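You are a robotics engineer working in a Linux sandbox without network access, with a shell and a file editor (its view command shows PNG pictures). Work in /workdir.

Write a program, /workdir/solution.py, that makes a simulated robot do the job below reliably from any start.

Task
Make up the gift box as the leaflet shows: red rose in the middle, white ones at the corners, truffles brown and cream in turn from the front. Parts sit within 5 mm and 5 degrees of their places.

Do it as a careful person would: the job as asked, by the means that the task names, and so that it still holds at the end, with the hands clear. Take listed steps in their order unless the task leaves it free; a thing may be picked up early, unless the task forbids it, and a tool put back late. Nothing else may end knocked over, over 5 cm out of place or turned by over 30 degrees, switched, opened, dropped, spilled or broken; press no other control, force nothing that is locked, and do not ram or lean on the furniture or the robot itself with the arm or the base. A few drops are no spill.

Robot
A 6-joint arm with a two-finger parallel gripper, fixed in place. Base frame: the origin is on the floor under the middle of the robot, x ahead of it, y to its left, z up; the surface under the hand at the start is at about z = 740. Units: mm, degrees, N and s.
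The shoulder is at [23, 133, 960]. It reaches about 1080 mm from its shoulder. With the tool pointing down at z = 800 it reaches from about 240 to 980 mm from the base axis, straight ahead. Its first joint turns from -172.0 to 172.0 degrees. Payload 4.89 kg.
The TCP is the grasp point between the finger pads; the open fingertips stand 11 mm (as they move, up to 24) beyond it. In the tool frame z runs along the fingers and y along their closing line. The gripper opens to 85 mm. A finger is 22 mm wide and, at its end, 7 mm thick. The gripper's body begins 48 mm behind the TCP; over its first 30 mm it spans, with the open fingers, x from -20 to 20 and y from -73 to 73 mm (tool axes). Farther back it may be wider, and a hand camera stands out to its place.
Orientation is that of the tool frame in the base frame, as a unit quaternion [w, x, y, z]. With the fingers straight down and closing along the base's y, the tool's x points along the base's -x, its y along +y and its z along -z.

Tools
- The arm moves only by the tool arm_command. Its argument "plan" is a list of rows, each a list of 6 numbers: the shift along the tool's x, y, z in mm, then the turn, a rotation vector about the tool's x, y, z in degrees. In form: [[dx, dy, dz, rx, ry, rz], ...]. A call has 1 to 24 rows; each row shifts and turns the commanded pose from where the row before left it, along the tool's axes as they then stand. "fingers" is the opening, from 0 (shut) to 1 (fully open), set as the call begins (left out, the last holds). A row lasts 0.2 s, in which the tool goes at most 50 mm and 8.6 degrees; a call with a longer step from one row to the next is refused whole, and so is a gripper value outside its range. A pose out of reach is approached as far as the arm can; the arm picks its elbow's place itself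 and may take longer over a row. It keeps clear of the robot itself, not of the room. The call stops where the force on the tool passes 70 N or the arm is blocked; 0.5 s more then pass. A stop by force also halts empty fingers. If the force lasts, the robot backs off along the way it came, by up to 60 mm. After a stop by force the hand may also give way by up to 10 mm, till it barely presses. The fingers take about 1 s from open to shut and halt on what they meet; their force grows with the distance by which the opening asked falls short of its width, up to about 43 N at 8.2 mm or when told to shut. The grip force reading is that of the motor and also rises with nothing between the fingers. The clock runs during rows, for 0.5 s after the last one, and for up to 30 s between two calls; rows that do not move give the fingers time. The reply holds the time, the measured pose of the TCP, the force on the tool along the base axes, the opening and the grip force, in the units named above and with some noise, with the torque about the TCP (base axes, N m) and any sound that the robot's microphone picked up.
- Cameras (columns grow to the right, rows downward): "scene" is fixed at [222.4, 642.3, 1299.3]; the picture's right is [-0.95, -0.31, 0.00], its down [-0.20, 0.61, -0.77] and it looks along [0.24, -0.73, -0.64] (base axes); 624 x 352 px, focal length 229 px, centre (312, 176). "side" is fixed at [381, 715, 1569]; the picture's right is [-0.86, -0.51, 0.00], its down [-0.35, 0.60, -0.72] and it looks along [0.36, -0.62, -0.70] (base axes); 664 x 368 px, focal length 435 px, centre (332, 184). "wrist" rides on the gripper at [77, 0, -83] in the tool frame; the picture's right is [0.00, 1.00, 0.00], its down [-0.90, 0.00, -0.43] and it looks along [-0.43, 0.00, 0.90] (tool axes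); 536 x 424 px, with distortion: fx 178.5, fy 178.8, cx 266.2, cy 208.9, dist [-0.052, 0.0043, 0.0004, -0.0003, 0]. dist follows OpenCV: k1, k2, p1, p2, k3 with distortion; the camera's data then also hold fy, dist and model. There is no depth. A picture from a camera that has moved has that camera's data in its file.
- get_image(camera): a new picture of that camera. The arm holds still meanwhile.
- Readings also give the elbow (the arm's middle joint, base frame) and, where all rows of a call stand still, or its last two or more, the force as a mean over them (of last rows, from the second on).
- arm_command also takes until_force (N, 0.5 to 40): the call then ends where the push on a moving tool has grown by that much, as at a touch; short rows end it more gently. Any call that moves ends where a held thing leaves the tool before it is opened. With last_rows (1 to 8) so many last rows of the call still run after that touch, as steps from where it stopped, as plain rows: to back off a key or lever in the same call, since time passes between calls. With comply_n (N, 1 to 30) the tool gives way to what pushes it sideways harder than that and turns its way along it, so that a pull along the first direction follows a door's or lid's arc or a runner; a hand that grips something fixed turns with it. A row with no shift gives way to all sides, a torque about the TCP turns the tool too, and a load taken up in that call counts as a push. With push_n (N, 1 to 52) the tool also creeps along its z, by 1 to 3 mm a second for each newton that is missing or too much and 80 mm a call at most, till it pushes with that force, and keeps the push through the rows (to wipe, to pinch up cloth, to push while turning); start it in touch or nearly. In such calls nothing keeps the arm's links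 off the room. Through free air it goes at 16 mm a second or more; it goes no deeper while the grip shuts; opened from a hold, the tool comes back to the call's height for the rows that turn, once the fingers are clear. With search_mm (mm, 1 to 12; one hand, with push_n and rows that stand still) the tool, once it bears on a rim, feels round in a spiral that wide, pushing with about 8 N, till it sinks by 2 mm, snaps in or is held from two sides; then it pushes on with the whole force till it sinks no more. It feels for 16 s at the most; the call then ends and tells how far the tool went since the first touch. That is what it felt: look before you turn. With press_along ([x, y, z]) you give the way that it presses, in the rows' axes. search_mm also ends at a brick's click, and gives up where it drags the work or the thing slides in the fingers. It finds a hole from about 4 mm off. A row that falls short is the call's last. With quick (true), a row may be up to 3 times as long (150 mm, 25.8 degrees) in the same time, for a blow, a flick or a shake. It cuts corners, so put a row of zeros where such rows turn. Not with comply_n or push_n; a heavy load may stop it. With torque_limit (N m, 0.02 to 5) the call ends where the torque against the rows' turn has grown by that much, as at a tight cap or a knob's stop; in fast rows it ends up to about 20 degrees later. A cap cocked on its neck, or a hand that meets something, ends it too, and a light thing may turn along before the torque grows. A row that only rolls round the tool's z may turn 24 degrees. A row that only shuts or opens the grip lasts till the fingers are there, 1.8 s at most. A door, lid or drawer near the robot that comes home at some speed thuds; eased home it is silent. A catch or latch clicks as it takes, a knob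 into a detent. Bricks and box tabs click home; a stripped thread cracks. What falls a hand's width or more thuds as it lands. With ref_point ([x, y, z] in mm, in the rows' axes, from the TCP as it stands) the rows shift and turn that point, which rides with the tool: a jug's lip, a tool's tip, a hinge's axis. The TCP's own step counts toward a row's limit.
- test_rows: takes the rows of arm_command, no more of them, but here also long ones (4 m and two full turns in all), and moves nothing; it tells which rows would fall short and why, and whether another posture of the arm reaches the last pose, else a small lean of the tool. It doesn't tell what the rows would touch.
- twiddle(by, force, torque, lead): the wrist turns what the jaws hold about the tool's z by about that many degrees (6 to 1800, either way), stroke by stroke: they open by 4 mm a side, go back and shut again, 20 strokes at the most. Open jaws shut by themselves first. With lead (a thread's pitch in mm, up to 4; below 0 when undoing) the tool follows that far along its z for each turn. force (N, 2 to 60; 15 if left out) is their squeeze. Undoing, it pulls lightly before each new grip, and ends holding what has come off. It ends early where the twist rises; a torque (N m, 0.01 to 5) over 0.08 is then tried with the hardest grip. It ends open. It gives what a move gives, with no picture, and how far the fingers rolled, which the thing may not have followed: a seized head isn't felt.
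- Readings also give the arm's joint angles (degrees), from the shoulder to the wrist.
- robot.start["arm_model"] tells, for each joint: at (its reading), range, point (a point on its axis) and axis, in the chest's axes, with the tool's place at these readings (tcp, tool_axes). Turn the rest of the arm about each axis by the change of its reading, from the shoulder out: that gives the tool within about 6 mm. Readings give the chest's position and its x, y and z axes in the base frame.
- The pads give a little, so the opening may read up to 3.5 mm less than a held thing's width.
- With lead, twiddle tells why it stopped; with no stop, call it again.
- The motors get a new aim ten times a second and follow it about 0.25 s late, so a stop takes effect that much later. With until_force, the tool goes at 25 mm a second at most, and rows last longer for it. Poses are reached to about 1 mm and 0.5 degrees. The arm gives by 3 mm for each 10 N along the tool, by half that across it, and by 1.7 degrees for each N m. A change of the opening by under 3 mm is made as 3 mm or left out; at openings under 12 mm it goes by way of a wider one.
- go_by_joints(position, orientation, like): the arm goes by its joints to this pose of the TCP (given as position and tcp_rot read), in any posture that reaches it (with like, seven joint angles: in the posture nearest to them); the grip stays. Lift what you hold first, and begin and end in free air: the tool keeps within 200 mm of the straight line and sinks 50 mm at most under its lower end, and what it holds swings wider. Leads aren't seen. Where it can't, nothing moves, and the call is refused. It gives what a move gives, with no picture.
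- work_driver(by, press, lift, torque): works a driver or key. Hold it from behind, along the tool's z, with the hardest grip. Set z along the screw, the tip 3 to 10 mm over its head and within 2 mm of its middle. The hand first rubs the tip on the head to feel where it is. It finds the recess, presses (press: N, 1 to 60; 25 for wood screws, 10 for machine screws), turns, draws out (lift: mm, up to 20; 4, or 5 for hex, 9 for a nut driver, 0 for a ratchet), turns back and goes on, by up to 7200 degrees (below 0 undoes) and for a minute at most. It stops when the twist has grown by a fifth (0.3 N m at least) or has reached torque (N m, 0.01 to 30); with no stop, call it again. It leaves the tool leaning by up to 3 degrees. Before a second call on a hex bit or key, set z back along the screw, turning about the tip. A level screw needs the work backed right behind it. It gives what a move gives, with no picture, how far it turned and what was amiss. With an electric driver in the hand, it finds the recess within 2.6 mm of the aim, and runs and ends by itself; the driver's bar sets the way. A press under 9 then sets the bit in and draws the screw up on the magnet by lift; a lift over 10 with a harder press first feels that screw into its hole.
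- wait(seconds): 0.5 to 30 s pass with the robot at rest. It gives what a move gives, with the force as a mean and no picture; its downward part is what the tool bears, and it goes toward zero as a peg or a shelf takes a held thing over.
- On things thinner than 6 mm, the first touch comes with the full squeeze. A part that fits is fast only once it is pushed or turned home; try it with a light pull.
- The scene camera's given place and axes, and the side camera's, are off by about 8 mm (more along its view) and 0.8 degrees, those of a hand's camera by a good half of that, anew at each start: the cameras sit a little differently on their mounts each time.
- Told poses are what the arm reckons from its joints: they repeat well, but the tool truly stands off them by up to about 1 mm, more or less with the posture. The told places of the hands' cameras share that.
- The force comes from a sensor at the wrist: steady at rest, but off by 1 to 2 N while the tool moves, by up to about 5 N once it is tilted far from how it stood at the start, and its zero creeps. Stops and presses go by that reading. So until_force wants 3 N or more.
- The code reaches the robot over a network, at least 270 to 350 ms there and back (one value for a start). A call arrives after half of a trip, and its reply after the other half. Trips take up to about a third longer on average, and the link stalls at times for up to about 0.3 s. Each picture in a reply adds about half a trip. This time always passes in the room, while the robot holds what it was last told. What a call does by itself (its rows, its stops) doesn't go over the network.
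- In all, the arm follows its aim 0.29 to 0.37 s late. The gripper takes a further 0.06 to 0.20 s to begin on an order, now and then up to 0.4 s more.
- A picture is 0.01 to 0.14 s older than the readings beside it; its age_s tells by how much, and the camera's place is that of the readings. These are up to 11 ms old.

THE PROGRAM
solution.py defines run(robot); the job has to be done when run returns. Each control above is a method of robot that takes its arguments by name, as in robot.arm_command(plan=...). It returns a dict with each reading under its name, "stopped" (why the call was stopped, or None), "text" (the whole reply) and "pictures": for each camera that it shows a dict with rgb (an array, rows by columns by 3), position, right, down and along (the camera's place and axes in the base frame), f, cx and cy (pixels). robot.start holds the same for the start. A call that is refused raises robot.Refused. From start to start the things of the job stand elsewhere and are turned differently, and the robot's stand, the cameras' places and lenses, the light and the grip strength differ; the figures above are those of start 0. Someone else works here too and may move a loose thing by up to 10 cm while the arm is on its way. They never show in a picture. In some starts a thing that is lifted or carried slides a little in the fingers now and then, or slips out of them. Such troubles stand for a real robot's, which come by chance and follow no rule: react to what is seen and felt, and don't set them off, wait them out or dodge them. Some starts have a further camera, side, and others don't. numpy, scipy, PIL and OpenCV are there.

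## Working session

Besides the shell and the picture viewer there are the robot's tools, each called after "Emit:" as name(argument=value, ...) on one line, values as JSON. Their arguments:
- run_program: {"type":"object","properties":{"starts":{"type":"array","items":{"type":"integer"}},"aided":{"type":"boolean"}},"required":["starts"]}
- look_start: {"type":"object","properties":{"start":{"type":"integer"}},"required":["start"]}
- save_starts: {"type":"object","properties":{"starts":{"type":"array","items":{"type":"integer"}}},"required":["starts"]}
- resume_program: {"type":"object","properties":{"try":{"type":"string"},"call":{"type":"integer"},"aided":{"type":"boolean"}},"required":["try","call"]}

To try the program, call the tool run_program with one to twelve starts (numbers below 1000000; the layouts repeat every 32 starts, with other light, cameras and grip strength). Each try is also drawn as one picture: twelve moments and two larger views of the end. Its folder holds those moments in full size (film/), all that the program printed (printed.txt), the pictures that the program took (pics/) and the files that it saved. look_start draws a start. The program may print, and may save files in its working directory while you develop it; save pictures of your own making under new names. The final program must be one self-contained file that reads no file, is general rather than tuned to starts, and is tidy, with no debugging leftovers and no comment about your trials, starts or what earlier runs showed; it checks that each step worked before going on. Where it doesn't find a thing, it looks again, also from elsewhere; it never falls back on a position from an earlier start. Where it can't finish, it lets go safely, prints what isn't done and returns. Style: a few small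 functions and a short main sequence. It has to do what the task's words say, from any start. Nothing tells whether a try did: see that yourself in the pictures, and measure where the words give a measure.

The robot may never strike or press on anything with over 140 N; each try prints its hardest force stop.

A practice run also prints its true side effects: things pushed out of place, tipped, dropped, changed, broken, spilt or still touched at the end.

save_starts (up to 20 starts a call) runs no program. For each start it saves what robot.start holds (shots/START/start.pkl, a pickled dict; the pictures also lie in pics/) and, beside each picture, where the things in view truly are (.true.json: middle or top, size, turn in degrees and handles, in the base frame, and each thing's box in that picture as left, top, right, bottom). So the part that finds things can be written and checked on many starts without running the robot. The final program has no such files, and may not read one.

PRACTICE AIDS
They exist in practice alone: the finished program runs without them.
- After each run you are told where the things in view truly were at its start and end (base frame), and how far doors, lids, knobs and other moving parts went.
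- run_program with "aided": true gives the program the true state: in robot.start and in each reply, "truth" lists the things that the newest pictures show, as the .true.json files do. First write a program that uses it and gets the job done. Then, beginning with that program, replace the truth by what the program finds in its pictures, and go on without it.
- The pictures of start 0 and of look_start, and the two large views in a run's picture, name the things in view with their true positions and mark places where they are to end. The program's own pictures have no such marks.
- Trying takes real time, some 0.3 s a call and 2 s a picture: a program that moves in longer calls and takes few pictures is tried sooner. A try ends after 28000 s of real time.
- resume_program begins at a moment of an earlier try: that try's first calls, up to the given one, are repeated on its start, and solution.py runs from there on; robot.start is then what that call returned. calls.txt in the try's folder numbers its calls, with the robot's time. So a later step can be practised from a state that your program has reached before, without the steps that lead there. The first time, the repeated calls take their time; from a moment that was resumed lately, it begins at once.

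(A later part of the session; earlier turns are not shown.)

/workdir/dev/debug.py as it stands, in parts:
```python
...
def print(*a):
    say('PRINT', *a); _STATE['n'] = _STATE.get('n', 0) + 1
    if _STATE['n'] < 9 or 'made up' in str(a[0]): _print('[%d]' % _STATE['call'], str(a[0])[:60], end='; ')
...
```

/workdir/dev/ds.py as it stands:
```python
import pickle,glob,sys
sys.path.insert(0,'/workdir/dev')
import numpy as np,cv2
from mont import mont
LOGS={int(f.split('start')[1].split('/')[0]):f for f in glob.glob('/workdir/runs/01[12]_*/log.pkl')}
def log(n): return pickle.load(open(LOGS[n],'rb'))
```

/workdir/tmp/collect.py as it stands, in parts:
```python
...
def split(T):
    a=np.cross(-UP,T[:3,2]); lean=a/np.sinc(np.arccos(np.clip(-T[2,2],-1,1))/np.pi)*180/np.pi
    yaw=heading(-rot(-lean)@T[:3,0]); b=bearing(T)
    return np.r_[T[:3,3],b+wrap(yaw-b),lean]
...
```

```bash
cd /workdir && cat src/p3_fallen.py src/p4_arm.py
```

```text
# ---------------------------------------------------------------- finding a part that has fallen

def region(view, colour, box, spot):
    """How surely each pixel has a colour. Wood and gold are told by being yellower than the table round a spot."""
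    if colour not in ('wood', 'gold'):
        return coloured(view.rgb, colour)
    white = np.median(tones(view.pixels(view.project(carry(box, BOX.patches)))), axis=0)
    light, red, yellow = np.moveaxis(tones(blur(view.rgb, .7)) - white, 2, 0)
    near = norm(np.dstack(np.indices(red.shape)[::-1]) - view.project(spot), axis=2) < 110
    table = near & (light > -1.4) & (red > .1) & (red < .45) & (yellow > .17) & (yellow < .6)
    ratio = np.percentile([.66, *red[table] / yellow[table]], 65)
    excess = (ratio * yellow - red) / (.04 if colour == 'wood' else .1)
    return np.clip(excess - .3, 0, 1) * (yellow > .17) * (red > (.05 if colour == 'wood' else -.1)) * (light > -1.6)


def behind_box(box, eye, points):
    """Which points the box's walls hide from the eye."""
    eye, points = carry(inv(box), eye), carry(inv(box), points)
    at_rim = points + (eye - points) * (60 - points[..., 2:]) / (eye[2] - points[..., 2:])
    inside = [(abs(p[..., :2]) < [130, 93]).all(-1) for p in (points, at_rim)]
    return (points[..., 2] < 55) & (inside[0] != inside[1])


def evolve(score, poses, rng, count, scale, spin):
    """Improves the best poses side by side by ever smaller random changes, till one is left."""
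    for scale, count in zip(np.geomspace(scale, .4, 20), np.geomspace(count, 1.5, 20).astype(int)):
        tries = np.repeat(poses[np.argsort(-score(poses, scale))[:count]], 1200 // count, axis=0)
        change = rng.normal(0, scale, (len(tries), 6)) * (rng.random((len(tries), 6)) < .5)
        change[::1200 // count] = 0
        tries[:, :3, 3] += (tries[:, :3, :3] @ change[:, :3, None])[..., 0]
        tries[:, :3, :3] = tries[:, :3, :3] @ rot(change[:, 3:] * spin)
        poses = tries.reshape(count, -1, 4, 4)[range(count), score(tries, scale).reshape(count, -1).argmax(1)]
    return poses[0]


@dataclass
class Hold:
    """A way to hold a block."""
    start: np.ndarray       # the hand's pose on it as the fingers begin to close
    end: np.ndarray         # and once they have turned it flush with their pads
    width: float
    opening: float
    cost: float


class Block:
    """A part as a plain block with holes in its top. Its origin is in its middle, its x along its length."""
    squeeze = 10            # how far the fingers are told to close past its width
    stray = 60              # how far aside to look for it where it's not at the spot
    room = -np.inf          # the least clearance with which the hand goes for it

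    def __init__(self, size, yaw=0, holes=(), hollow=False, topsy=True):
        self.size, self.hollow = np.array(size, float), hollow
        self.topsy = topsy                              # whether either face may be taken for its top
        self.middle = flat(z=size[2] / 2, yaw=yaw)      # on the part
        self.corners = np.array(list(product((-.5, .5), repeat=3))) * size
        self.inner = np.array(list(product(*[np.linspace(3 - s / 2, s / 2 - 3, s // 40 + 2) for s in size])))
        probes = [[carry(inv(self.middle), p[:3]), UP, 0 * UP, 3 * rot(-yaw * UP) @ p[3:6]] for p in holes]
        for m, n in combinations([X, Y, UP, -X, -Y, -UP], 2):
            along = np.cross(m, n) * size
            for t in np.arange(7 - norm(along) / 2, norm(along) / 2 - 3, 14) / max(norm(along), 1):
                probes.append([(m + n) * size / 2 + t * along, m, n, 1.8 * (m + n)])
        self.probes = np.array(probes).transpose(1, 0, 2)   # points on edges, the two faces there, the way out

    def match(self, view, image, box, poses, scale):
        """How well the block's colour and outline fit one picture, at each pose."""
        points, m, n, out = self.probes
        axes, middles = poses[:, :3, :3], poses[:, None, :3, 3]

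        def read(local):
            places = local @ axes.transpose(0, 2, 1) + middles
            values = cv2.remap(image, np.float32(view.project(places)), None, cv2.INTER_LINEAR)
            return np.where(behind_box(box, at(view.pose), places)[..., None], np.nan, values)

        rays = (at(view.pose) - middles) @ axes - points
        outline = ((rays * m).sum(-1) > 0) != ((rays * n).sum(-1) > 0)
        on, off = read(points - out), read(points + out * max(scale / 3, 1))
        contrast = np.tanh(norm((on - off) * [4, 8, 8, 1], axis=-1)) * (.2 + on[..., 3]) * (1 - .7 * off[..., 3])
        edges = (np.nan_to_num(contrast, nan=.3) * outline).sum(1) / np.maximum(outline.sum(1), len(points) / 2)
        return edges + .7 * np.nan_to_num(read(self.inner)[..., 3], nan=.4).mean(1)

    def find(self, views, shape, box, spot):
        """Its pose near a spot, however it lies, and how well that fits the pictures."""
        regions = [np.where(view.covered, .3, region(view, shape.colour, box, spot)) for view in views]
        images = [np.float32(np.dstack([tones(view.rgb), blur(mask, 1)])) for view, mask in zip(views, regions)]

        def score(poses, scale):
            lowest = (poses[:, 2, :3] @ self.corners.T).min(1)
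            poses[:, 2, 3] = np.maximum(poses[:, 2, 3], TABLE - lowest)
            fits = [self.match(view, image, box, poses, scale) for view, image in zip(views, images)]
            return np.mean(fits, axis=0) - .002 * (poses[:, 2, 3] - TABLE)

        rng, spin = np.random.default_rng(0), 120 / np.hypot(np.roll(self.size, 1), np.roll(self.size, 2))
        poses = np.array([flat(*rng.normal(spot[:2], 35), TABLE + rng.uniform(0, 90), rng.uniform(0, 360))
                          @ frame(axes=rot(rng.normal(0, 12, 3)) @ rot(X * rng.uniform(-100, 100) * (i % 2)))
                          for i in range(8000)])
        rough = evolve(score, poses, rng, 150, 12, spin)
        rolled = [rough @ frame(axes=rot(UP * yaw) @ rot(X * roll)) for yaw in (0, 180) for roll in range(0, 360, 10)]
        best = evolve(score, np.array(rolled), rng, 72, 5, spin)
        return best @ nudge([0, 0, 0, 180 * (self.topsy and best[2, 2] < 0), 0, 0]), score(best[None], 0)[0]

    def holds(self):
        """Across it from each of its long sides, or on each wall. A board may be swung up as the fingers close."""
        for side, x, pitch, yaw in product((0, 90, 180, 270), (0, 30, -30, 60, -60), (0, 20, -20), (0, 180)):
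            width, height = np.roll(self.size[1:], side // 90)
            foot, sideways = frame(axes=rot(X * side)) @ flat(x, 0, -height / 2), side % 180 > 0
            if self.hollow:
                foot, width, height, sideways = flat(yaw=side) @ flat(x, 84, -self.size[2] / 2), 3, self.size[2], 0
            grasp = frame(UP * max(height - 24, height / 2 - 8), rot(Y * pitch)) @ hand(UP * fingertip(width), yaw)
            for swing, margin in product((0, 15, -15, 30, -30) if width == 6 else (0,), (12, 24)):
                opening = width + margin + 2 * height * np.sin(np.radians(abs(swing)))
                cost = 10 * sideways + abs(x) / 20 + abs(pitch) / 6 + abs(swing) / 12 - margin / 1.5
                yield Hold(foot @ frame(axes=rot(X * swing)) @ grasp, foot @ grasp, width, opening, cost)


class Ball(Block):
    """A truffle: a dome in a dark cup. It stands upright, or lies on its side with its x level."""
    squeeze, stray, room = 5, 230, 0

    def __init__(self, dome):
        super().__init__((26, 26, 30))
        self.dome = dome

    def blob(self, views, plane):
        """The likeliest blob of its colours that the pictures show in a plane: score, middle, the dome's heading."""
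        rgb, seen, places = map(np.array, zip(*(view.top_view(plane, 280, 2) for view in views)))
        dark = seen & coloured(rgb, 'brown') & (tones(rgb) @ [0, 1, -.6] > .07)     # redder than the table's shadows
        dome = dark if self.dome == 'brown' else seen & coloured(rgb, self.dome)
        body = dome | dark
        share, dome = (mask.sum(0) / np.maximum(seen.sum(0), 3) for mask in (body, dome))
        scores = (blur(share, 3) - blur(share, 9)) * np.minimum(4 * blur(dome, 4), 1)
        middle = places[0].reshape(-1, 3)[scores.argmax()]
        for radius in (16, 16, 11) * int(scores.max() > .1):
            near = body & (norm(places - middle, axis=3) < radius)
            middle = places[near].mean(0)
        near = body & (norm(places - middle, axis=3) < 11)
        redder = (places[near] - middle).T @ (rgb[near] @ [1, 0, -1])
        return 3 * scores.max(), carry(plane, middle), heading(redder)

    def find(self, views, shape, box, spot):
        blobs = (self.blob(views, flat(*spot[:2], TABLE + height)) for height in range(13, 77, 4))
        score, middle, yaw = max(blobs, key=lambda blob: blob[0])
        rings = [any(support > .6 for _, support in shape.search(view, frame(middle - 15 * UP), 8)) for view in views]
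        upright = sum(rings) > 2
        return flat(*middle, yaw + 90) @ frame(axes=rot(X * (0 if upright else 80))), score + upright

    def holds(self):
        """From its top, or from round its side. Where it's hemmed in, any pinch from above will do to move it."""
        for angle, yaw, x in [*product([0, 80], range(0, 360, 15), (0, 5, -5)), (35, -90, 0),
                              *product(range(50, 126, 15), [90], [0])]:
            top = hand(UP * (fingertip(26) - 5), yaw) @ flat(x)
            grasp, rightable = frame(axes=rot(-X * angle)) @ top, angle != 80 or yaw == 90
            for opening in (38, 46):
                cost = angle / 14 - opening / 2 + abs(x) / 2 + 5 * (not rightable)
                yield Hold(grasp, grasp if rightable else top, 26, opening, cost)


# ---------------------------------------------------------------- the arm

AXIS = np.array([60., 0, 960])      # the first joint, at the shoulder's height
MAST = 107                          # how far that joint turns before the arm meets its mast
CAMERA = np.array([77., 0, -82])    # in the tool frame
GRIPPER = [[12, y, 26] for y in (-16, 16)] + [[22, y, -45] for y in (-75, 75)]    # its outline when shut
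CRUISE = TABLE + 225                # the TCP's height at which a load clears everything


class Trouble(Exception):
    """A step didn't go as it should."""


class Missing(Trouble):
    """A search has found nothing."""


class Astray(Trouble):
    """A part is neither in the hand nor in its place, but somewhere near a spot."""

    def __init__(self, text, spot):
        super().__init__(text)
        self.spot = spot


def hand(position, yaw, lean=(0, 0, 0)):
    """A pose of the TCP with the fingers down, closing across yaw, and the camera behind them."""
    return frame(position, rot(lean) @ rot(UP * yaw) @ np.diag([-1., 1, -1]))


def posture(pose):
    """The first joint's angle at a pose, and the span from the shoulder to the forearm's end."""
    wrist = at(pose) - 242 * pose[:3, 2] - AXIS
    bearing = heading(wrist) - np.degrees(np.arcsin(134 / max(norm(wrist[:2]), 134)))
    side = unit(bearing + 90)
    link = np.cross(side, pose[:3, 2])
    return bearing, norm(wrist - 134 * side + 100 * link / norm(link))


def reachable(pose):
    """Within the arm's length, and short of the mast behind it."""
    bearing, span = posture(pose)
    return abs(bearing) < MAST and span < 808


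def hard_way(pose):
    """The heading in which a pose lies out of reach: outward, or round towards the mast."""
    bearing = posture(pose)[0]
    return heading(at(pose) - AXIS) + 90 * np.sign(bearing) * (abs(bearing) >= MAST)


def leaned(pose):
    """The pose with the least lean that the arm needs to get there."""
    axis = -unit(hard_way(pose) + 90)
    poses = (frame(at(pose), rot(angle * axis) @ pose[:3, :3]) for angle in range(45))
    return next((p for p in poses if reachable(p)), pose)


def coordinates(pose):
    """Position, yaw and lean, with the yaw counted so that the last joint stays in its range."""
    axis = np.cross(-UP, pose[:3, 2])
    lean = np.degrees(axis / np.sinc(np.arccos(np.clip(-pose[2, 2], -1, 1)) / np.pi))
    bearing = posture(pose)[0]
    return np.r_[at(pose), bearing + wrap(heading(-rot(-lean) @ pose[:3, 0]) - bearing), lean]


def twist(pose):
    """About the last joint's angle at a pose."""
    return posture(pose)[0] - coordinates(pose)[3]


def clearance(pose, gap, points):
    """The least distance from the hand to things that stand up to these points."""
    x, y, z = carry(inv(pose), points).T
    up = fingertip(gap) - z
    half_width = np.minimum(gap / 2 + np.interp(up, [6, 8, 38, 60], [7, 12.5, 12.5, 40]), 75)
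    half_depth = np.interp(-z, [30, 48, 78, 80], [11, 20, 20, 40])
    to_fingers = np.maximum.reduce([abs(x) - half_depth, abs(y) - half_width, -up])
    to_camera = np.maximum(np.hypot(x - CAMERA[0], y) - 32, z - CAMERA[2] - 22)
    return np.minimum(to_fingers, to_camera).min()


def effort(pose, gap, points):
    """How awkward a pose of the hand is, by its lean, the wrist's twist and the lack of room."""
    lean, turn = norm(coordinates(pose)[4:]), abs(twist(pose))
    if lean > 66 or turn > 165 or not all(reachable(p) and posture(p)[1] > 300 for p in (pose, pose @ flat(z=-45))):
        return np.inf
    return lean / 12 + turn / 60 - min(clearance(pose, gap, points), 12)


class Arm:
    def __init__(self, robot):
        self.robot, self.mount, self.gains = robot, np.eye(4), np.ones(3)
        self.offsets = []       # of the TCP's place, as the camera's data give it, from its readings
        self.load = None        # the held part's pose in the hand
        self.strength = 0       # the hardest squeeze so far
        self.read(robot.start)

    def read(self, reply):
        self.reading = frame(reply['position'], Rotation.from_quat(np.roll(reply['tcp_rot'], -1)).as_matrix())
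        self.pose = shifted(self.reading, np.mean(self.offsets or [0], axis=0))
        self.gap, self.squeeze = reply['finger_gap'], reply['grasp_force']
        self.strength = max(self.strength, self.squeeze)
        if self.load is not None and not self.holding:      # the part may only have shifted to a narrower place
            load, self.load = self.load, None
            if not self.tighten():
                raise Astray('the part slipped out of the fingers', at(self.pose @ load))
            self.load = load
        return reply

    @property
    def holding(self):
        return self.gap > .8 and self.squeeze > 1.5

    def move(self, *goals, step=42, **options):
        """Goes straight through the goals. Tells whether nothing stopped it."""
        marks, path = [coordinates(p) for p in (self.pose, *goals)], [self.pose]
        for a, b in zip(marks, marks[1:]):
            turn = abs(b[3] - a[3]) + norm(b[4:] - a[4:])
            count = int(np.ceil(max(norm(b[:3] - a[:3]) / step, turn / 8)))
            path += [hand(q[:3], q[3], q[4:]) for q in np.linspace(a, b, count + 1)[1:]]
        rows = [np.r_[at(d), rotvec(d[:3, :3])].tolist() for d in (inv(a) @ b for a, b in zip(path, path[1:]))]
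        for i in range(0, len(rows), 24):
            stopped = self.read(self.robot.arm_command(plan=rows[i:i + 24], **options))['stopped']
            if stopped:     # a part that only shifts in the fingers stops the call too
                return 'left the tool' in stopped and len(goals) == 1 and self.move(*goals, step=step, **options)
        return True

    def go(self, *goals, **options):
        """A move through free air, which has to arrive."""
        if not self.move(*goals, **options) or norm(at(self.pose) - at(goals[-1])) > 12:
            raise Trouble('the arm fell short of its goal')

    def travel(self, goal, cruise=CRUISE):
        """Up to a safe height, across and down to the goal. Long ways keep to the nearer end's radius."""
        distance = apart(at(self.pose), at(goal))
        if distance < 25 and abs(twist(goal) - twist(self.pose)) < 25:
            return self.go(goal)
        way = [shifted(p, UP * max(cruise - p[2, 3], 0)) for p in (self.pose, goal)]
        near, far = sorted(way, key=lambda p: norm(at(p)[:2]))
        excess = norm(at(far)[:2]) - norm(at(near)[:2])
        if excess > 60 and distance > excess + 60:
            way.insert(1, shifted(far, -excess * unit(posture(far)[0])))
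        self.go(*map(leaned, way), goal)

    def settle(self, goal):
        """Takes up what a move has left over."""
        for _ in range(3):
            error = inv(self.pose) @ goal
            if norm(at(error)[:2]) < .5 and norm(at(error)) < 1.5 and norm(rotvec(error[:3, :3])) < .3:
                return
            self.go(goal, step=10)

    def lower(self, goal, step=5, force=4):
        """Goes slowly until it touches something. Gives the height that is left."""
        self.move(goal, step=step, until_force=force)
        return self.pose[2, 3] - goal[2, 3]

    def enter(self, goal, depth):
        """Lines up over an opening that deep and goes in until it touches. Gives the height that is left."""
        entry = shifted(goal, UP * (depth + 5))
        if self.lower(entry, step=3) < 2:
            self.settle(entry)
            self.lower(goal, step=np.clip(depth / 14, 1, 2.5))
        return self.pose[2, 3] - goal[2, 3]

    def rise(self, height, step=42):
        self.go(leaned(shifted(self.pose, UP * height)), step=step)

    def grip(self, gap):
        self.read(self.robot.arm_command(plan=[[0.] * 6], fingers=gap / 85))

    def tighten(self):
        self.grip(max(self.gap - 5, 0))
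        return self.holding

    def seize(self, gap, width):
        """Closes to an opening. Tells whether the fingers then hold a thing of about that width."""
        self.grip(gap)
        return (self.holding or gap > 0 and self.tighten()) and abs(self.gap - width) < 2 + width / 6

    def release(self, by):
        self.load = None
        self.grip(min(self.gap + by, 85))
        self.go(leaned(self.pose @ flat(z=-40)), step=15)

    def look(self):
        picture = self.robot.get_image(camera='wrist')['pictures']['wrist']
        self.offsets.append(picture['position'] - carry(self.reading, CAMERA))
        self.pose = shifted(self.reading, self.offsets[-1])
        return View(picture, self.pose, self.gap, self.mount, self.gains)

    def look_at(self, point, height, yaw=None, off=5, lean=0):
        """A picture from over a point, or from as near as the arm gets. The point lies off degrees ahead."""
        if yaw is None:
            yaw = heading(point) + np.clip(wrap(coordinates(self.pose)[3] - heading(point)), -160, 140)
        axes = hand(point, yaw, lean * unit(yaw))[:3, :3]
        pose = frame(point - axes @ (height * rot(-off * Y)[:, 2] + CAMERA), axes)
        while not reachable(pose):
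            pose = shifted(pose, -5 * unit(hard_way(pose)))
        self.travel(pose)
        return self.look()
```

```bash
cd /workdir && python3 -c "
import cv2,numpy as np,glob
fs=sorted(glob.glob('runs/077_start344/pics/*_wrist.png'))
print(len(fs))
sel=[f for f in fs if int(f.split('/')[-1][:3]) in (34,37,41,52,56,58,61,63,66,80,82,84)]
ims=[cv2.putText(cv2.imread(f),f.split('/')[-1][:3],(5,20),0,.7,(0,255,255),2) for f in sel]
cv2.imwrite('tmp/m.png',np.vstack([np.hstack(ims[i:i+3]) for i in range(0,12,3)]))
"; cat src/p6_bench.py
```

```text
153
# ---------------------------------------------------------------- finding things

@dataclass(eq=False)
class Sighting:
    shape: Shape
    pose: np.ndarray
    support: float
    failures: int = 0       # of the hand to take the thing


class Bench:
    """What the camera has found: the box, the parts in it and the loose ones around it."""

    def __init__(self, arm):
        self.arm, self.box, self.built, self.loose = arm, None, {}, []
        self.last = {}          # for each shape, where one was last looked for
        self.roses = []         # where roses have been seen; they stand together

    def find_box(self, least):
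        """Finds the box from high up, and a first guess at how the camera sits on the hand and its colour cast."""
        self.arm.mount, self.arm.gains, shape = np.eye(4), np.ones(3), replace(BOX, colour='light')
        ahead = heading(at(self.arm.pose if self.box is None else self.box))
        for turn in (0, -30, 30, -60, 60, 15, -15, 45, -45):
            spot = flat(*740 * unit(ahead + turn)[:2], TABLE)
            view = self.arm.look_at(at(spot), 430, ahead + turn)
            found = [f for z in (0, -18, 18) for f in shape.search(view, shifted(spot, UP * z), 300, slack=FREE)]
            pose, support = max(found, key=lambda f: f[1], default=(None, 0))
            if support > least:
                pose = pose @ flat(yaw=180 * (pose[:3, 1] @ at(pose) < 0))
                self.arm.mount, self.box = calibrate([view], BOX, [pose])
                return self.balance([view])
        raise Trouble('the box is not in sight')

    def balance(self, views):
        paint = np.vstack([view.pixels(view.project(carry(self.box, BOX.patches))) for view in views])
        self.arm.gains = (PAINT * self.arm.gains / np.median(paint, axis=0)) ** 1.2

    def calibrate(self):
        """Finds how the camera sits on the hand and its colour cast, from views all round the box."""
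        for least in (.65, .8, .7):
            self.find_box(least)
            views = []
            for height, yaw, lean, x in ((240, 90, 0, 0), (240, -90, 0, 0), (150, -45, -15, 0), (170, 0, 0, 50),
                                         (170, 0, 0, -50), (150, 45, 15, 0)):
                middle = carry(self.box, [x, 0, BOX.top])
                views.append(self.arm.look_at(middle, height, yaw_of(self.box) + 90 + yaw, lean=lean))
                found = BOX.search(views[-1], self.box, 25, 5, FREE)[:1] or [(self.box, 0)]
                self.arm.mount, self.box = calibrate(views, BOX, [self.box] * (len(views) - 1) + [found[0][0]])
                if min(BOX.fit(view, self.box, KNOWN)[1] for view in views) < .6:
                    break
            else:
                self.home = self.box
                return self.balance(views)
        raise Trouble('the views of the box disagree')

    def on_table(self, pose):
        """Whether a place is neither in the box nor on the leaflet behind it."""
        x, y, _ = abs(carry(inv(self.box), at(pose)))
        across, back, _ = carry(inv(self.home), at(pose))
        return (x > 134 or y > 97) and back < 135 + 1.2 * max(abs(across) - 150, 0)

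    def survey(self, parts, radius=800, turn=0):
        """Looks over the whole table for these parts."""
        wanted = {part.shape: part.foot for part in parts if part.shape.grain > 1} | {PLATE: 0}
        self.loose = [s for s in self.loose if s.shape not in wanted]
        for offset in (27, 9, -9, -27, -45):
            azimuth = heading(at(self.home)) + offset + turn
            spot = radius * unit(azimuth) + UP * TABLE
            view = self.arm.look_at(spot, 390, azimuth - 90, off=0)
            for shape, foot in wanted.items():
                for pose, support in shape.search(view, frame(spot + UP * foot), 380, count=6):
                    if support > .6 and self.on_table(pose):
                        self.note(Sighting(shape, pose, support - apart(at(pose), spot) / 3000))
        roses = self.sightings(RED.shape, WHITE.shape, PINK.shape)
        self.roses += [at(rose.pose) for rose in roses]
        self.loose = [s for s in self.loose if s not in roses or apart(at(s.pose), np.median(self.roses, axis=0)) < 250]
        for plate in self.sightings(PLATE)[:1]:
            self.note_beside(plate, parts)

    def note(self, new):
        same = [s for s in self.loose if s.shape is new.shape and apart(at(s.pose), at(new.pose)) < 35]
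        self.loose = [s for s in self.loose if s not in same] + [max([new, *same], key=lambda s: s.support)]

    def sightings(self, *shapes):
        """The likeliest first, and among sure ones the nearest."""
        return sorted((s for s in self.loose if s.shape in shapes),
                      key=lambda s: (s.failures, -min(s.support, .75), norm(at(s.pose))))

    def look_closely(self, shape, pose, radius=130):
        """The pose of a thing that should be near this one, from straight above it; or None."""
        height = max(TABLE + 250 - pose[2, 3] - shape.top, 150)
        for rise in (0, 110):
            for _ in range(3):
                view = self.arm.look_at(carry(pose, UP * shape.top), height + rise)
                found = [p for p, support in shape.search(view, pose, radius)
                         if support > .65 and self.on_table(p) == self.on_table(pose)]
                if not found:
                    break
                nearest = min(found, key=lambda p: apart(at(p), at(pose)) // 20)
                shift, pose, rise = apart(at(nearest), at(pose)), nearest, 0
                if shift < 12:
                    return pose
        return None

    def confirm(self, sighting):
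        pose = self.look_closely(sighting.shape, sighting.pose)
        self.last[sighting.shape] = sighting.pose if pose is None else pose
        if pose is None:
            self.loose.remove(sighting)
        else:
            sighting.pose, sighting.support = pose, 1
        return pose is not None

    def locate(self, part, parts):
        """A fresh sighting of a part. Looks over the table again, from elsewhere, where it's missing."""
        for again in ((740, 9), (860, -9), None):
            for sighting in self.sightings(part.shape, part.boxed):
                if self.confirm(sighting):
                    return sighting
            if again:
                self.survey(parts, *again)
                self.note_around(part, 3 * again[1])
        if part.block and part.shape in self.last:
            raise Astray(f'no {part.name} stands upright', at(self.last[part.shape]))
        raise Missing(f'no {part.name} is in sight')

    def note_beside(self, sighting, parts):
        """Notes the parts that wait next to a thing, whose x is taken to point away from the robot."""
        base = sighting.pose @ flat(yaw=180 * (sighting.pose[:3, 0] @ at(sighting.pose) < 0))
        for part in parts:
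            if part.beside[:1] == (sighting.shape,) and not self.sightings(part.shape):
                lift = UP * (TABLE + part.foot - base[2, 3])
                self.loose += [Sighting(part.shape, shifted(base @ spot, lift), 1) for spot in part.beside[1:]]

    def note_around(self, part, turn):
        """Notes guesses for a small part, which is easily missed from afar: among the roses, or near its last spot."""
        if isinstance(part.shape, Head) and self.roses:
            middle = frame(np.median(self.roses, axis=0))
        elif part.beside and part.shape in self.last:
            middle = self.last[part.shape]
        else:
            return
        guesses = (shifted(middle, 75 * unit(turn + angle)) for angle in (0, 120, 240))
        self.loose += [Sighting(part.shape, pose, .4) for pose in guesses if self.on_table(pose)]

    def obstacles(self, but=None):
        """Points on the tops of all things but the one at this pose, and on the leaflet."""
        leaflet = [[x, 150 + .5 * z, z] for x in range(-260, 261, 20) for z in range(0, 261, 20)]
        loose = [carry(s.pose, s.shape.points) for s in self.loose if s.pose is not but and s.support > .7]
        loose += [carry(s.pose, HOLDER) for s in self.sightings(PAPER)]
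        roses = [at(s.pose) for s in self.sightings(RED.shape, WHITE.shape, PINK.shape) if s.support > .7]
        loose += [(a + b) / 2 + STAND for a, b in product(roses, roses)]
        built = [carry(self.box @ pose, step.part.shape.points) for step, pose in self.built.items()]
        return np.vstack([carry(self.home, leaflet), carry(self.box, BOX.points), *loose, *built])

    def see_box(self, view):
        """Updates the box's pose from a view. Tells whether it was there."""
        for step, pose in self.built.items():
            if isinstance(step.part.shape, Head):
                view.cover(step.part.shape.corners(self.box @ pose))
        found = [BOX.fit(view, self.box, least=.2)]
        if found[0][1] < .75:
            found += BOX.search(view, self.box, 130, 45)
        pose, support = max(found, key=lambda f: f[1])
        if support > .6:
            self.box = pose
        return support > .6

    def see_built(self, view, step, slack=KNOWN):
        for other, pose in self.built.items():
            if other.base is step:
                view.cover(other.part.shape.corners(self.box @ pose))
        pose, support = step.part.boxed.fit(view, self.box @ self.built[step], slack, least=.2)
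        if support > .5:
            self.built[step] = inv(self.box) @ pose
        return support > .5

    def view_from_side(self, spot, turn, side, part):
        """A picture of a spot on the table, without the hand and the known things that are like a part."""
        yaw = heading(spot) + turn
        view = self.arm.look_at(np.r_[spot[:2], TABLE] + 130 * side * unit(yaw + 90), 300, yaw, off=7)
        view.cover(carry(view.tool, GRIPPER))
        alike = (BROWN, CREAM) if isinstance(part.block, Ball) else (part,)
        others = [s.pose for s in self.sightings(*(other.shape for other in alike)) if s.support > .7]
        for pose in others + [self.box @ pose for step, pose in self.built.items() if step.part in alike]:
            view.cover(carry(pose @ part.block.middle, part.block.corners))
        return view

    def hunt(self, part, spot):
        """The pose of the middle of a part that has fallen near a spot."""
        self.arm.rise(40)
        self.arm.grip(0)
        self.see_box(self.arm.look_at(carry(self.box, UP * BOX.top), 260))
        centre, aside = spot, part.block.stray * unit(heading(spot) + 90)
        for turn, further in ((45, aside), (20, -aside), (70, 0), (55, 0)):
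            views = [self.view_from_side(centre, turn - back, side, part)
                     for back, side in ((0, 1), (0, -1), (45, 0), (90, -1), (90, 1))]
            middle, score = part.block.find(views, part.shape, self.box, centre)
            if score > .6 and apart(at(middle), centre) < 90:
                return middle
            centre = at(middle) if score > .6 else spot + further
        raise Missing(f'the fallen {part.name} is not in sight')

    def place(self, step):
        """Where a step's part belongs, in the base frame."""
        return self.box @ self.built.get(step.base, np.eye(4)) @ step.place

    def accept(self, step, pose):
        """Counts a step's part as built if this pose of it is that of its place."""
        shape, error = step.part.shape, inv(self.place(step)) @ pose
        turn = rot(UP * (wrap(yaw_of(error), shape.period) - yaw_of(error))) @ error[:3, :3]
        if norm(carry(error, UP * shape.top)[:2]) < step.part.play and abs(error[2, 3]) < 6 and norm(rotvec(turn)) < 5:
            self.built[step] = inv(self.box) @ self.place(step)
        return step in self.built
```

View /workdir/tmp/m.png

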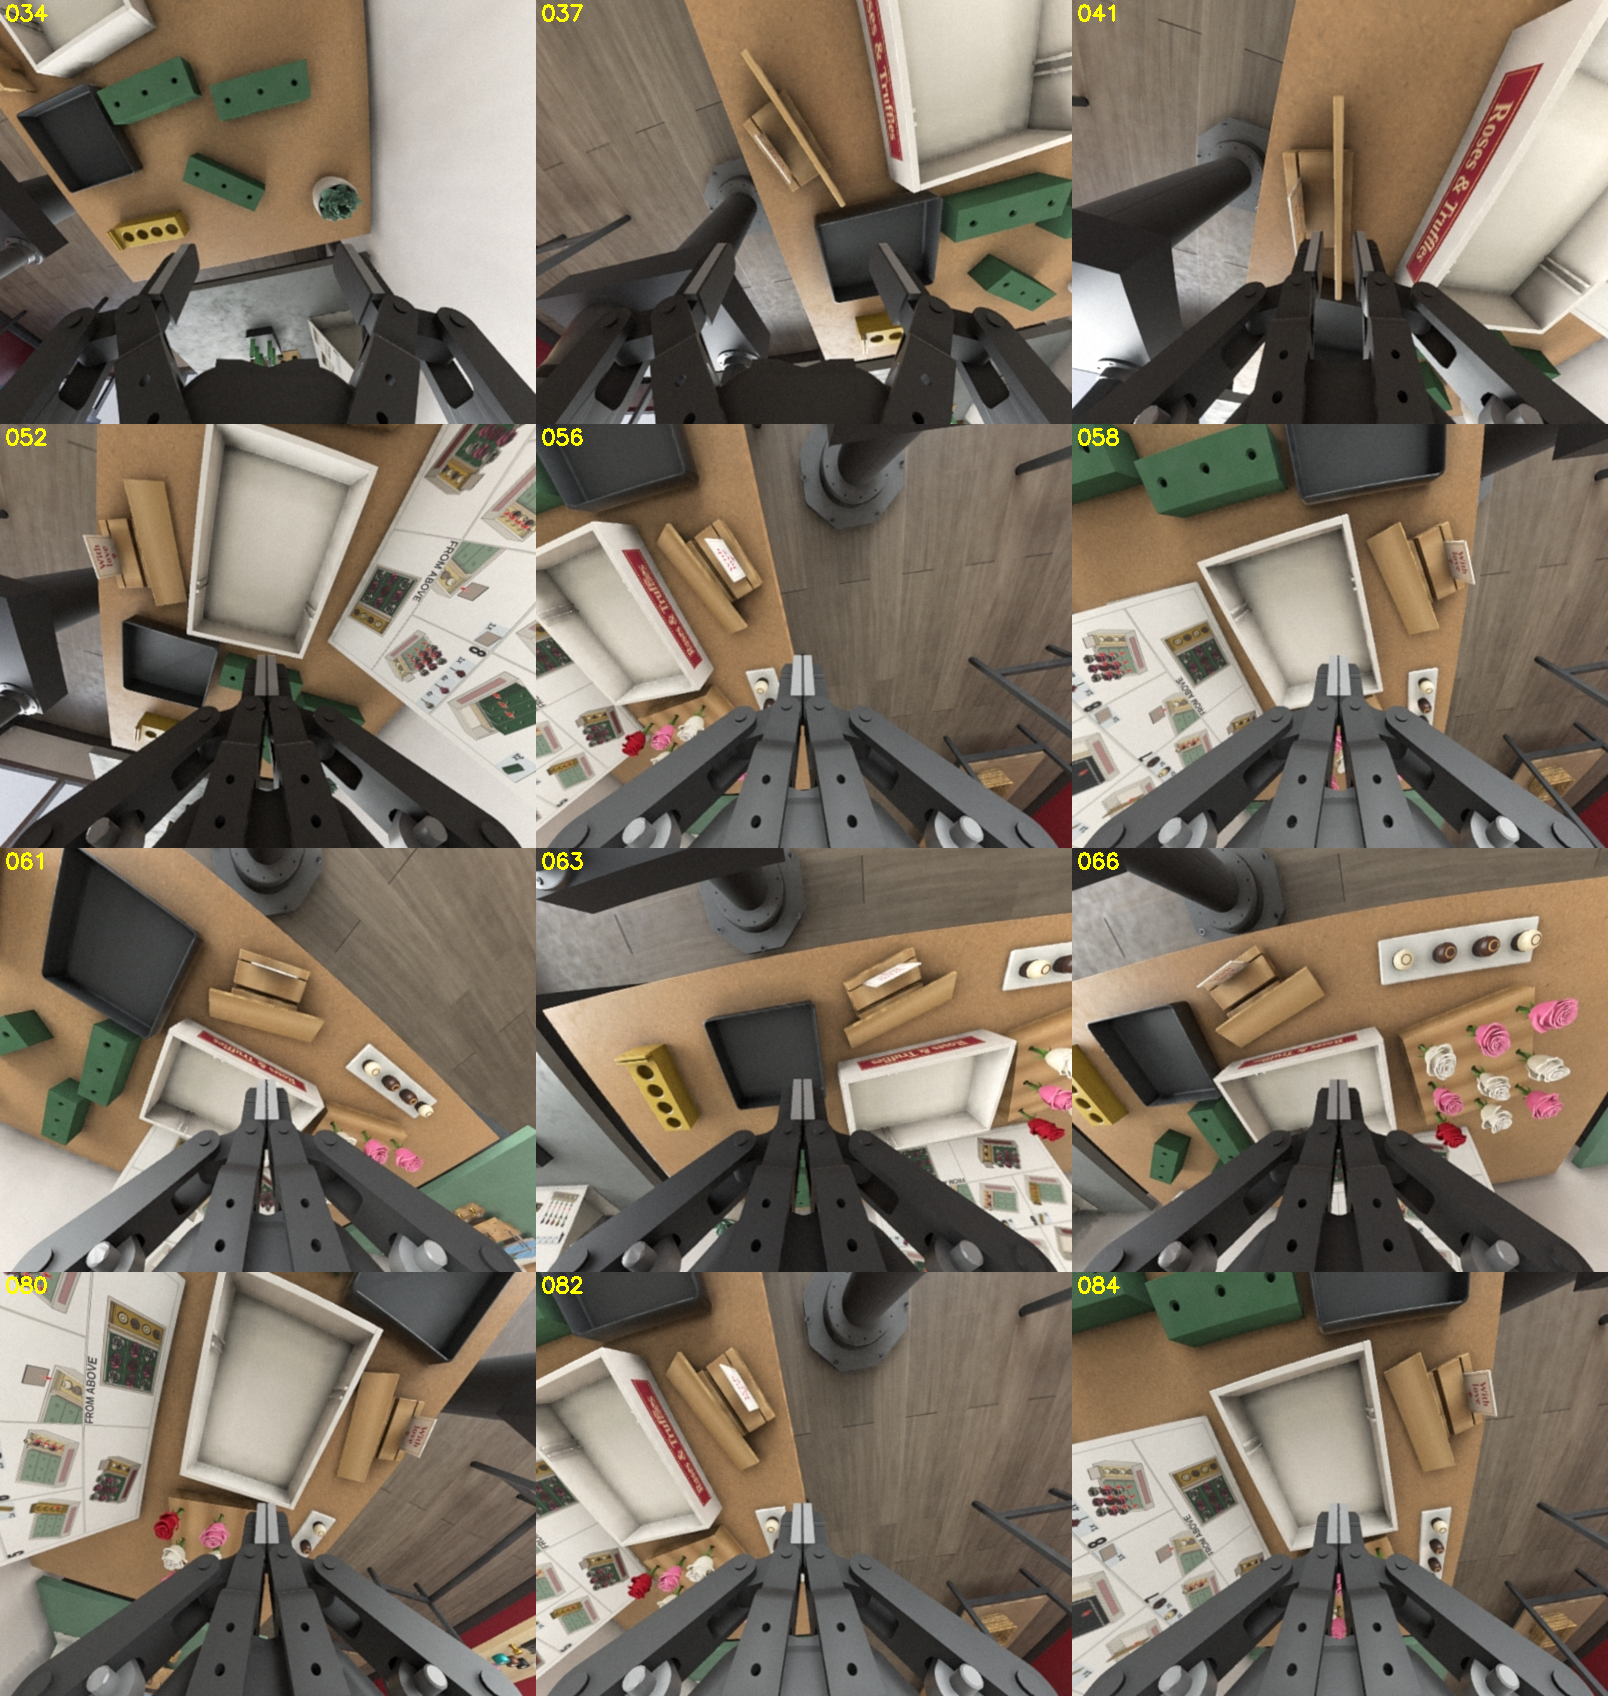

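```bash
cd /workdir && cat dev/debug.py; cat dev/lib.py dev/ed.py; ls dev tmp | head -120 | tr '\n' ' '
```

```text
# ================= development logging
import pickle, time, traceback
np.set_printoptions(precision=1, suppress=True, linewidth=200)
_LOG = open('log.txt', 'w'); _PICS = {}; _STATE = dict(call=0, truth=None, t=0)
def say(*a):
    _LOG.write('[%d %.0fs] ' % (_STATE['call'], _STATE['t']) + ' '.join(str(x) for x in a) + '\n'); _LOG.flush()
def _p(T):
    if T is None: return 'None'
    tilt = np.degrees(np.arccos(min(1, abs(T[2, 2]))))
    return '(%.1f %.1f %.1f y%.1f%s)' % (*T[:3, 3], yaw_of(T), ' t%.1f' % tilt if tilt > .3 else '')
class _Robot:
    def __init__(s, r): s.r = r; s.start = r.start; s.Refused = r.Refused
    def arm_command(s, **k):
        _STATE['call'] += 1; r = s.r.arm_command(**k); _STATE['t'] = r['time']
        if r['stopped'] or 'sound' in r['text'] or 'thud' in r['text']: say('   STOP', (r['stopped'] or '')[:60], r['text'][r['text'].find('sound'):][:60] if 'sound' in r['text'] else '', r['position'], r['wrist_force'], r['moment'], r['finger_gap'])
        if 'fingers' in k: say('   grip %.1f -> %.1f f%.1f F%s' % (k['fingers'] * 85, r['finger_gap'], r['grasp_force'], r['wrist_force']))
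        return r
    def get_image(s, **k):
        _STATE['call'] += 1; r = s.r.get_image(**k); _STATE['truth'] = r.get('truth'); return r
_print = print
def print(*a):
    say('PRINT', *a); _STATE['n'] = _STATE.get('n', 0) + 1
    if _STATE['n'] < 9 or 'made up' in str(a[0]): _print('[%d]' % _STATE['call'], str(a[0])[:60], end='; ')
_look = Arm.look
def _lk(s):
    v = _look(s); j = _STATE['job']
    _PICS[_STATE['call']] = dict(gains=s.gains, tool=s.pose, gap=s.gap, mount=s.mount, truth=_STATE['truth'], box=j.bench.box, held=s.load,
                                 built=[(k.part.name, p) for k, p in j.bench.built.items()])
    return v
Arm.look = _lk
def _fmt(x):
    if isinstance(x, np.ndarray) and x.shape == (4, 4): return _p(x)
    if isinstance(x, (tuple, list)): return '[' + ' '.join(_fmt(y) for y in x[:3]) + ']'
    if isinstance(x, Shape): return x.colour
    if isinstance(x, Part): return x.name
    if isinstance(x, Step): return x.part.name
    if isinstance(x, Sighting): return x.shape.colour + _p(x.pose) + '%.2f' % x.support
    if isinstance(x, (float, np.floating)): return '%.2f' % x
    if isinstance(x, View): return 'v'
    return str(x)
def _wrap(cls, name, extra=None, pre=False):
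    if not hasattr(cls, name): return
    f = getattr(cls, name)
    def g(s, *a, **k):
        if pre: say(name.upper(), *map(_fmt, a))
        r = f(s, *a, **k)
        if not pre or extra: say(' ', name, *map(_fmt, a), '->', _fmt(r), extra(s, *a) if extra else '')
        return r
    setattr(cls, name, g)
def _wrapfit(cls):
    f = cls.fit; depth = [0]
    def g(s, view, pose, *a, **k):
        r = f(s, view, pose, *a, **k)
        if not _STATE.get('searching') and not (s is BOX and a and a[0] is KNOWN): say('    fit', s.colour, 'by', _p(inv(pose) @ r[0]), '%.2f' % r[1])
        return r
    cls.fit = g
    h = cls.search
    def k(s, *a, **kw):
        _STATE['searching'] = 1; r = h(s, *a, **kw); _STATE['searching'] = 0
        if a[2] < 290: say('    search', s.colour, _fmt(r))
        return r
    cls.search = k
_wrapfit(Shape); _wrapfit(Head); _wrapfit(Strip)
_wrap(Bench, 'find_box', lambda s, *a: _p(s.box)); _wrap(Bench, 'calibrate', lambda s: _p(s.box) + str(at(s.arm.mount)) + str(rotvec(s.arm.mount[:3, :3])))
_wrap(Bench, 'survey', lambda s, *a: ' '.join(_fmt(x) for x in s.loose))
_wrap(Bench, 'see_built', lambda s, v, st, *a: _p(s.built.get(st)))
_wrap(Job, 'plan_grip'); _wrap(Job, 'aim', lambda s, *a: str(at(s.arm.load))); _wrap(Job, 'plant')
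_wrap(Arm, 'enter')
_se = stem_end
def stem_end(v, p):
    r = _se(v, p); say('    stem', r); return r

for _n in ('install', 'pull', 'put', 'inspect', 'put_back', 'lift', 'set_down', 'straighten'): _wrap(Job, _n, pre=True)
_tv = Arm.travel
def _travel(s, goal, *a, **k):
    if norm(coordinates(goal)[4:]) > 20: say('   lean goal', _p(goal), 'tw %.0f' % twist(goal))
    return _tv(s, goal, *a, **k)
Arm.travel = _travel
_wrap(Bench, 'hunt', lambda s, p, *a: _tr(p)); _wrap(Job, 'stands_ready')
_ins = Job.install
_SHAPES = [BOX, PLATE] + [p.shape for p in (DIVIDER, LINER, BAR, INSERT, CARD, BROWN, CREAM, RED, WHITE, PINK)]
_SAVED = {}; _RESUME = None
def _dump(s):
    b = s.bench
    _SAVED[_STATE['call']] = pickle.dumps(dict(strength=s.arm.strength, gains=s.arm.gains, n=len(s.todo), mount=s.arm.mount, offsets=s.arm.offsets, box=b.box, home=b.home, built={s._all.index(k): p for k, p in b.built.items()},
        loose=[(_SHAPES.index(x.shape), x.pose, x.support) for x in b.loose], last={_SHAPES.index(k): p for k, p in b.last.items() if k in _SHAPES}))
    pickle.dump(_SAVED, open('states.pkl', 'wb'))
def _restore(s):
    r = pickle.loads(_RESUME); b = s.bench; s.arm.mount, s.arm.offsets, b.box, b.home = r['mount'], r['offsets'], r['box'], r['home']
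    s.arm.gains = r.get('gains', np.ones(3)); s.arm.strength = r.get('strength', 35); s.arm.read(s.arm.robot.start); b.built = {s._all[i]: p for i, p in r['built'].items()}; b.loose = [Sighting(_SHAPES[i], p, q) for i, p, q in r['loose']]
    b.last = {_SHAPES[i]: p for i, p in r.get('last', {}).items()}
    s.todo[:] = s._all[len(s._all) - r['n']:]
    b.calibrate = lambda: None; sv = b.survey
    def once(*a): b.survey = sv
    b.survey = once
def _inst(s, step):
    _dump(s)
    if len(s._all) - len(s.todo) >= _LAST: raise Trouble('dev stop')
    try: return _ins(s, step)
    except Trouble as t:
        if step.part.block or 'dev' in str(t): raise
        print('SKIP', t)
        if s.arm.load is not None: raise
Job.install = _inst
_init = Job.__init__
def _in(s, r):
    _STATE['job'] = s; _init(s, r); s._all = list(s.todo)
    if _RESUME: _restore(s)
_LAST = 99
Job.__init__ = _in
_run = run
def run(robot):
    t = time.time()
    try: _run(_Robot(robot))
    except Exception: say(traceback.format_exc()); _print(traceback.format_exc()[-300:])
    pickle.dump(_PICS, open('pics.pkl', 'wb')); say('END real %.0f s' % (time.time() - t))
def _tr(part):
    return [(np.round(t['centre']).tolist(), t['tilt']) for t in _STATE['truth'] or [] if part.name.split()[-1] in t['name']]
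def _truth(name, p):
    return min([t for t in _STATE['truth'] if name in t['name']], key=lambda t: norm(np.array(t['centre']) - p))
import sys,glob,pickle,time
sys.path.insert(0,'/workdir/dev')
for f in sorted(glob.glob('/workdir/src/p[0-9]_*.py')): exec(compile(open(f).read(),f,'exec'))
from ds import LOGS,log,mont
np.set_printoptions(precision=2,suppress=True,linewidth=160)
def tpose(t): return flat(*t['centre'][:2],t['foot_top_z'][0],t['yaw'])
def draw(view,shape,pose,im=None,s=2,col=(0,255,255)):
    if im is None: im=cv2.resize(view.rgb[...,::-1].clip(0,255).astype(np.uint8),None,fx=s,fy=s,interpolation=cv2.INTER_CUBIC)
    if shape is None: return im
    t=Trace(view,shape,pose,1.5); P=carry(pose,t.points); ok=(abs(t.misfit(pose))<1)&(t.strength>.5)
    for u,o,se in zip(view.project(P),ok,t.seen): cv2.circle(im,tuple(((u+.5)*s-.5).round().astype(int)),1,col if o else (0,0,255) if se else (255,0,0),-1)
    return im
import json
def old(run,pic,gap=30):
    f=glob.glob(f'/workdir/runs/{run}_*/pics/{pic:03d}_wrist.png')[0]; c=json.load(open(f[:-4]+'.json')); c['rgb']=cv2.imread(f)[...,::-1].copy(); c['dist']=np.array(c['dist'])
    v=View(c,np.eye(4),gap,nudge(np.load('/workdir/tmp/m0.npy')))
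    C=frame([77,0,-83],np.array([[0,1,0],[-.903,0,-.43],[-.43,0,.903]]).T); v.tool=v.told@inv(C); return v
def rect(v,plane,r,g=.2,grid=10,crop=None):
    rgb,_=v.top_view(plane,r,g); im=np.ascontiguousarray(rgb[::-1,:,::-1].clip(0,255).astype(np.uint8)); c=im.shape[0]//2
    for x in range(-200,201,grid):
        for y in range(-200,201,grid): cv2.drawMarker(im,(int(round(c+x/g)),int(round(c-y/g))),(0,0,255) if x==0 or y==0 else (255,0,0),0,4)
    return im if crop is None else im[c-int(crop/g):c+int(crop/g)]
_PK={}
def pk(run):
    d=glob.glob(f'/workdir/runs/{run}*')[0]
    if d not in _PK: _PK[d]=pickle.load(open(d+'/pics.pkl','rb'))
    return d,_PK[d]
def vw(run,n,bal=1):
    d,P=pk(run); r=P[n]; f=sorted(glob.glob(f'{d}/pics/*_wrist.png'),key=lambda f:int(f.split('/')[-1].split('_')[0]))[list(P).index(n)-len(P)]; c=json.load(open(f[:-4]+'.json')); c['rgb']=cv2.imread(f)[...,::-1].copy(); c['dist']=np.array(c['dist'])
    return View(c,r['tool'],r['gap'],r['mount'],gains(run) if bal else 1),r
_G={}
def gains(run):
    d,P=pk(run)
    if d not in _G:
        ks=sorted(P); _G[d]=P[ks[-1]].get('gains')
        if _G[d] is None:
            box=P[ks[10]]['box']; T=[]
            for n in ks[1:7]:
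                v,r=vw(run,n,0); v.pose=v.told@P[ks[10]]['mount']; T.append(v.pixels(v.project(carry(box,BOX.patches))))
            _G[d]=(PAINT/np.median(np.vstack(T),axis=0))**1.2
    return _G[d]
def edit(f,*pairs):
    s=open(f).read()
    for a,b in zip(pairs[::2],pairs[1::2]):
        assert s.count(a)==1,(s.count(a),a)
        s=s.replace(a,b)
    open(f,'w').write(s)
def between(f,a,b,new):
    s=open(f).read(); i=s.index(a); j=s.index(b,i+1) if b else len(s); open(f,'w').write(s[:i]+new+s[j:])
dev: base.py base2.py cal1.py debug.py ds.py ed.py enters.py final.py geo.py h.py inhand.py lib.py mont.py show.py surv.py surv2.py v.py  tmp: a.png adlf.png ai.png an.py an2.py b.png b1.py b2.py c.png c1.py c10.py c11.py c12.py c13.py c2.py c3.py c4.py c5.py c6.py c7.py c8.py c9.py col.py collect.py e.py e1.py e2.py e3.py e4.py exp.py exp1.py final_v10.py hunt.py inj.py lg.sh m.png m0.npy mounts.pkl o1 o2 p.txt pairs.pkl par.sh rot.py s1.py s10.py s11.py s12.py s2.py s3.py s4.py s5.py s6.py s7.py s8.py s9.py src_v1 src_v10 src_v2 src_v3 src_v4 src_v5 src_v6 src_v7 src_v8 src_v9 stems.pkl t.py t1.py t10.py t11.py t12.py t13.py t14.py t15.py t16.py t17.py t18.py t19.py t1b.py t2.py t20.py t21.py t22.py t23.py t2b.py t3.py t30.py t31.py t32.py t33.py t34.py t35.py t36.py t4.py t5.py t6.py t7.py t8.py t9.py 
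```

```bash
cd /workdir && ls runs/077_start346/pics | grep png | tail -70 | tr '\n' ' '; cat runs/077_start346/printed.txt; awk 'NR>395' runs/077_start346/calls.txt | awk '{printf "%s:%s:%s ", $1,$2,substr($4,1,1)}'
```

```text
318_wrist.png 326_wrist.png 328_wrist.png 331_wrist.png 337_wrist.png 345_wrist.png 353_wrist.png 355_wrist.png 370_wrist.png 372_wrist.png 384_wrist.png 386_wrist.png 390_wrist.png 396_wrist.png 397_wrist.png 399_wrist.png 409_wrist.png 411_wrist.png 414_wrist.png 423_wrist.png 424_wrist.png 426_wrist.png 437_wrist.png 439_wrist.png 442_wrist.png 448_wrist.png 449_wrist.png 451_wrist.png 462_wrist.png 464_wrist.png 467_wrist.png 475_wrist.png 476_wrist.png 478_wrist.png 489_wrist.png 491_wrist.png 494_wrist.png 501_wrist.png 502_wrist.png 504_wrist.png 515_wrist.png 517_wrist.png 520_wrist.png 531_wrist.png 534_wrist.png 541_wrist.png 542_wrist.png 544_wrist.png 554_wrist.png 556_wrist.png 559_wrist.png 569_wrist.png 570_wrist.png 572_wrist.png 579_wrist.png 581_wrist.png 584_wrist.png 593_wrist.png 594_wrist.png 596_wrist.png 605_wrist.png 606_wrist.png 608_wrist.png 615_wrist.png 617_wrist.png 620_wrist.png 630_wrist.png 631_wrist.png 633_wrist.png 643_wrist.png pink rose: the grip missed the pink rose
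The gift box is made up.
396:890.5:a 397:894.1:a 398:894.4:g 399:894.9:g 400:896.8:a 401:897.2:g 402:898.9:a 403:900.1:a 404:901.3:a 405:902.6:a 406:907.0:a 407:911.5:a 408:912.9:a 409:914.6:a 410:916.9:a 411:917.2:g 412:921.0:a 413:921.3:g 414:922.9:a 415:926.6:a 416:926.9:g 417:928.9:a 418:930.1:a 419:931.4:a 420:935.8:a 421:938.3:a 422:939.9:a 423:943.5:a 424:943.9:g 425:944.7:g 426:946.4:a 427:946.8:g 428:948.4:a 429:949.6:a 430:950.8:a 431:952.0:a 432:956.7:a 433:961.1:a 434:963.2:a 435:964.9:a 436:967.0:a 437:967.4:g 438:970.8:a 439:971.1:g 440:973.0:a 441:975.4:a 442:975.8:g 443:978.0:a 444:979.2:a 445:983.6:a 446:985.9:a 447:987.5:a 448:991.2:a 449:991.5:g 450:992.0:g 451:993.8:a 452:994.2:g 453:995.9:a 454:997.1:a 455:998.3:a 456:999.5:a 457:1004.0:a 458:1008.4:a 459:1009.8:a 460:1011.4:a 461:1013.6:a 462:1014.0:g 463:1017.3:a 464:1017.6:g 465:1019.4:a 466:1022.6:a 467:1023.0:g 468:1025.1:a 469:1026.4:a 470:1027.6:a 471:1028.9:a 472:1033.3:a 473:1035.7:a 474:1037.6:a 475:1039.2:a 476:1040.9:a 477:1043.5:a 478:1043.8:g 479:1045.2:a 480:1049.4:a 481:1049.7:g 482:1051.9:a 483:1056.3:a 484:1058.8:a 485:1060.4:a 486:1063.8:a 487:1064.1:g 488:1064.6:g 489:1066.3:a 490:1066.7:g 491:1068.3:a 492:1069.5:a 493:1070.8:a 494:1072.0:a 495:1076.4:a 496:1080.9:a 497:1083.0:a 498:1084.6:a 499:1086.8:a 500:1087.1:g 501:1090.3:a 502:1090.7:g 503:1092.5:a 504:1096.6:a 505:1097.0:g 506:1099.2:a 507:1100.4:a 508:1101.6:a 509:1102.8:a 510:1107.2:a 511:1109.7:a 512:1111.3:a 513:1114.7:a 514:1115.0:g 515:1115.5:g 516:1117.2:a 517:1117.6:g 518:1119.2:a 519:1123.8:a 520:1128.1:a 521:1129.8:a 522:1131.3:a 523:1133.7:a 524:1134.0:g 525:1137.7:a 526:1138.1:g 527:1139.9:a 528:1142.4:a 529:1142.7:g 530:1144.8:a 531:1146.0:a 532:1147.3:a 533:1148.5:a 534:1152.9:a 535:1155.5:a 536:1157.1:a 537:1161.2:a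 538:1161.6:g 539:1162.1:g 540:1164.0:a 541:1164.3:g 542:1165.9:a 543:1167.1:a 544:1168.3:a 545:1169.5:a 546:1174.2:a 547:1175.7:a 548:1177.0:a 549:1177.4:g 550:1177.9:g 551:1179.7:a 552:1180.0:g 553:1181.6:a 554:1186.3:a 555:1190.5:a 556:1192.0:a 557:1193.6:a 558:1195.9:a 559:1196.2:g 560:1199.7:a 561:1200.0:g 562:1201.8:a 563:1205.2:a 564:1205.6:g 565:1207.7:a 566:1209.0:a 567:1210.2:a 568:1211.4:a 569:1215.9:a 570:1217.5:a 571:1219.8:a 572:1221.5:a 573:1224.2:a 574:1224.6:g 575:1225.1:g 576:1226.8:a 577:1227.3:g 578:1228.8:a 579:1230.1:a 580:1231.5:a 581:1235.9:a 582:1240.3:a 583:1241.7:a 584:1243.3:a 585:1245.5:a 586:1245.9:g 587:1247.7:a 
```

```bash
cd /workdir && python3 -c "
import cv2,numpy as np,glob
fs=sorted(glob.glob('runs/077_start346/pics/*_wrist.png'))
sel=[f for f in fs if int(f.split('/')[-1][:3]) in (517,520,531,534,541,544)]
ims=[cv2.putText(cv2.resize(cv2.imread(f)[90:350,140:400],None,fx=2,fy=2,interpolation=cv2.INTER_CUBIC),f.split('/')[-1][:3],(5,20),0,.7,(0,255,255),2) for f in sel]
cv2.imwrite('tmp/m.png',np.vstack([np.hstack(ims[i:i+3]) for i in range(0,6,3)]))
"; cat > solution.py <<'E'
def run(robot):
    s = robot.start
    print({k: s[k] for k in ('time', 'position', 'finger_gap', 'grasp_force', 'wrist_force', 'stopped')}, s['text'][-200:])
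E
```

```text
(no output)
```

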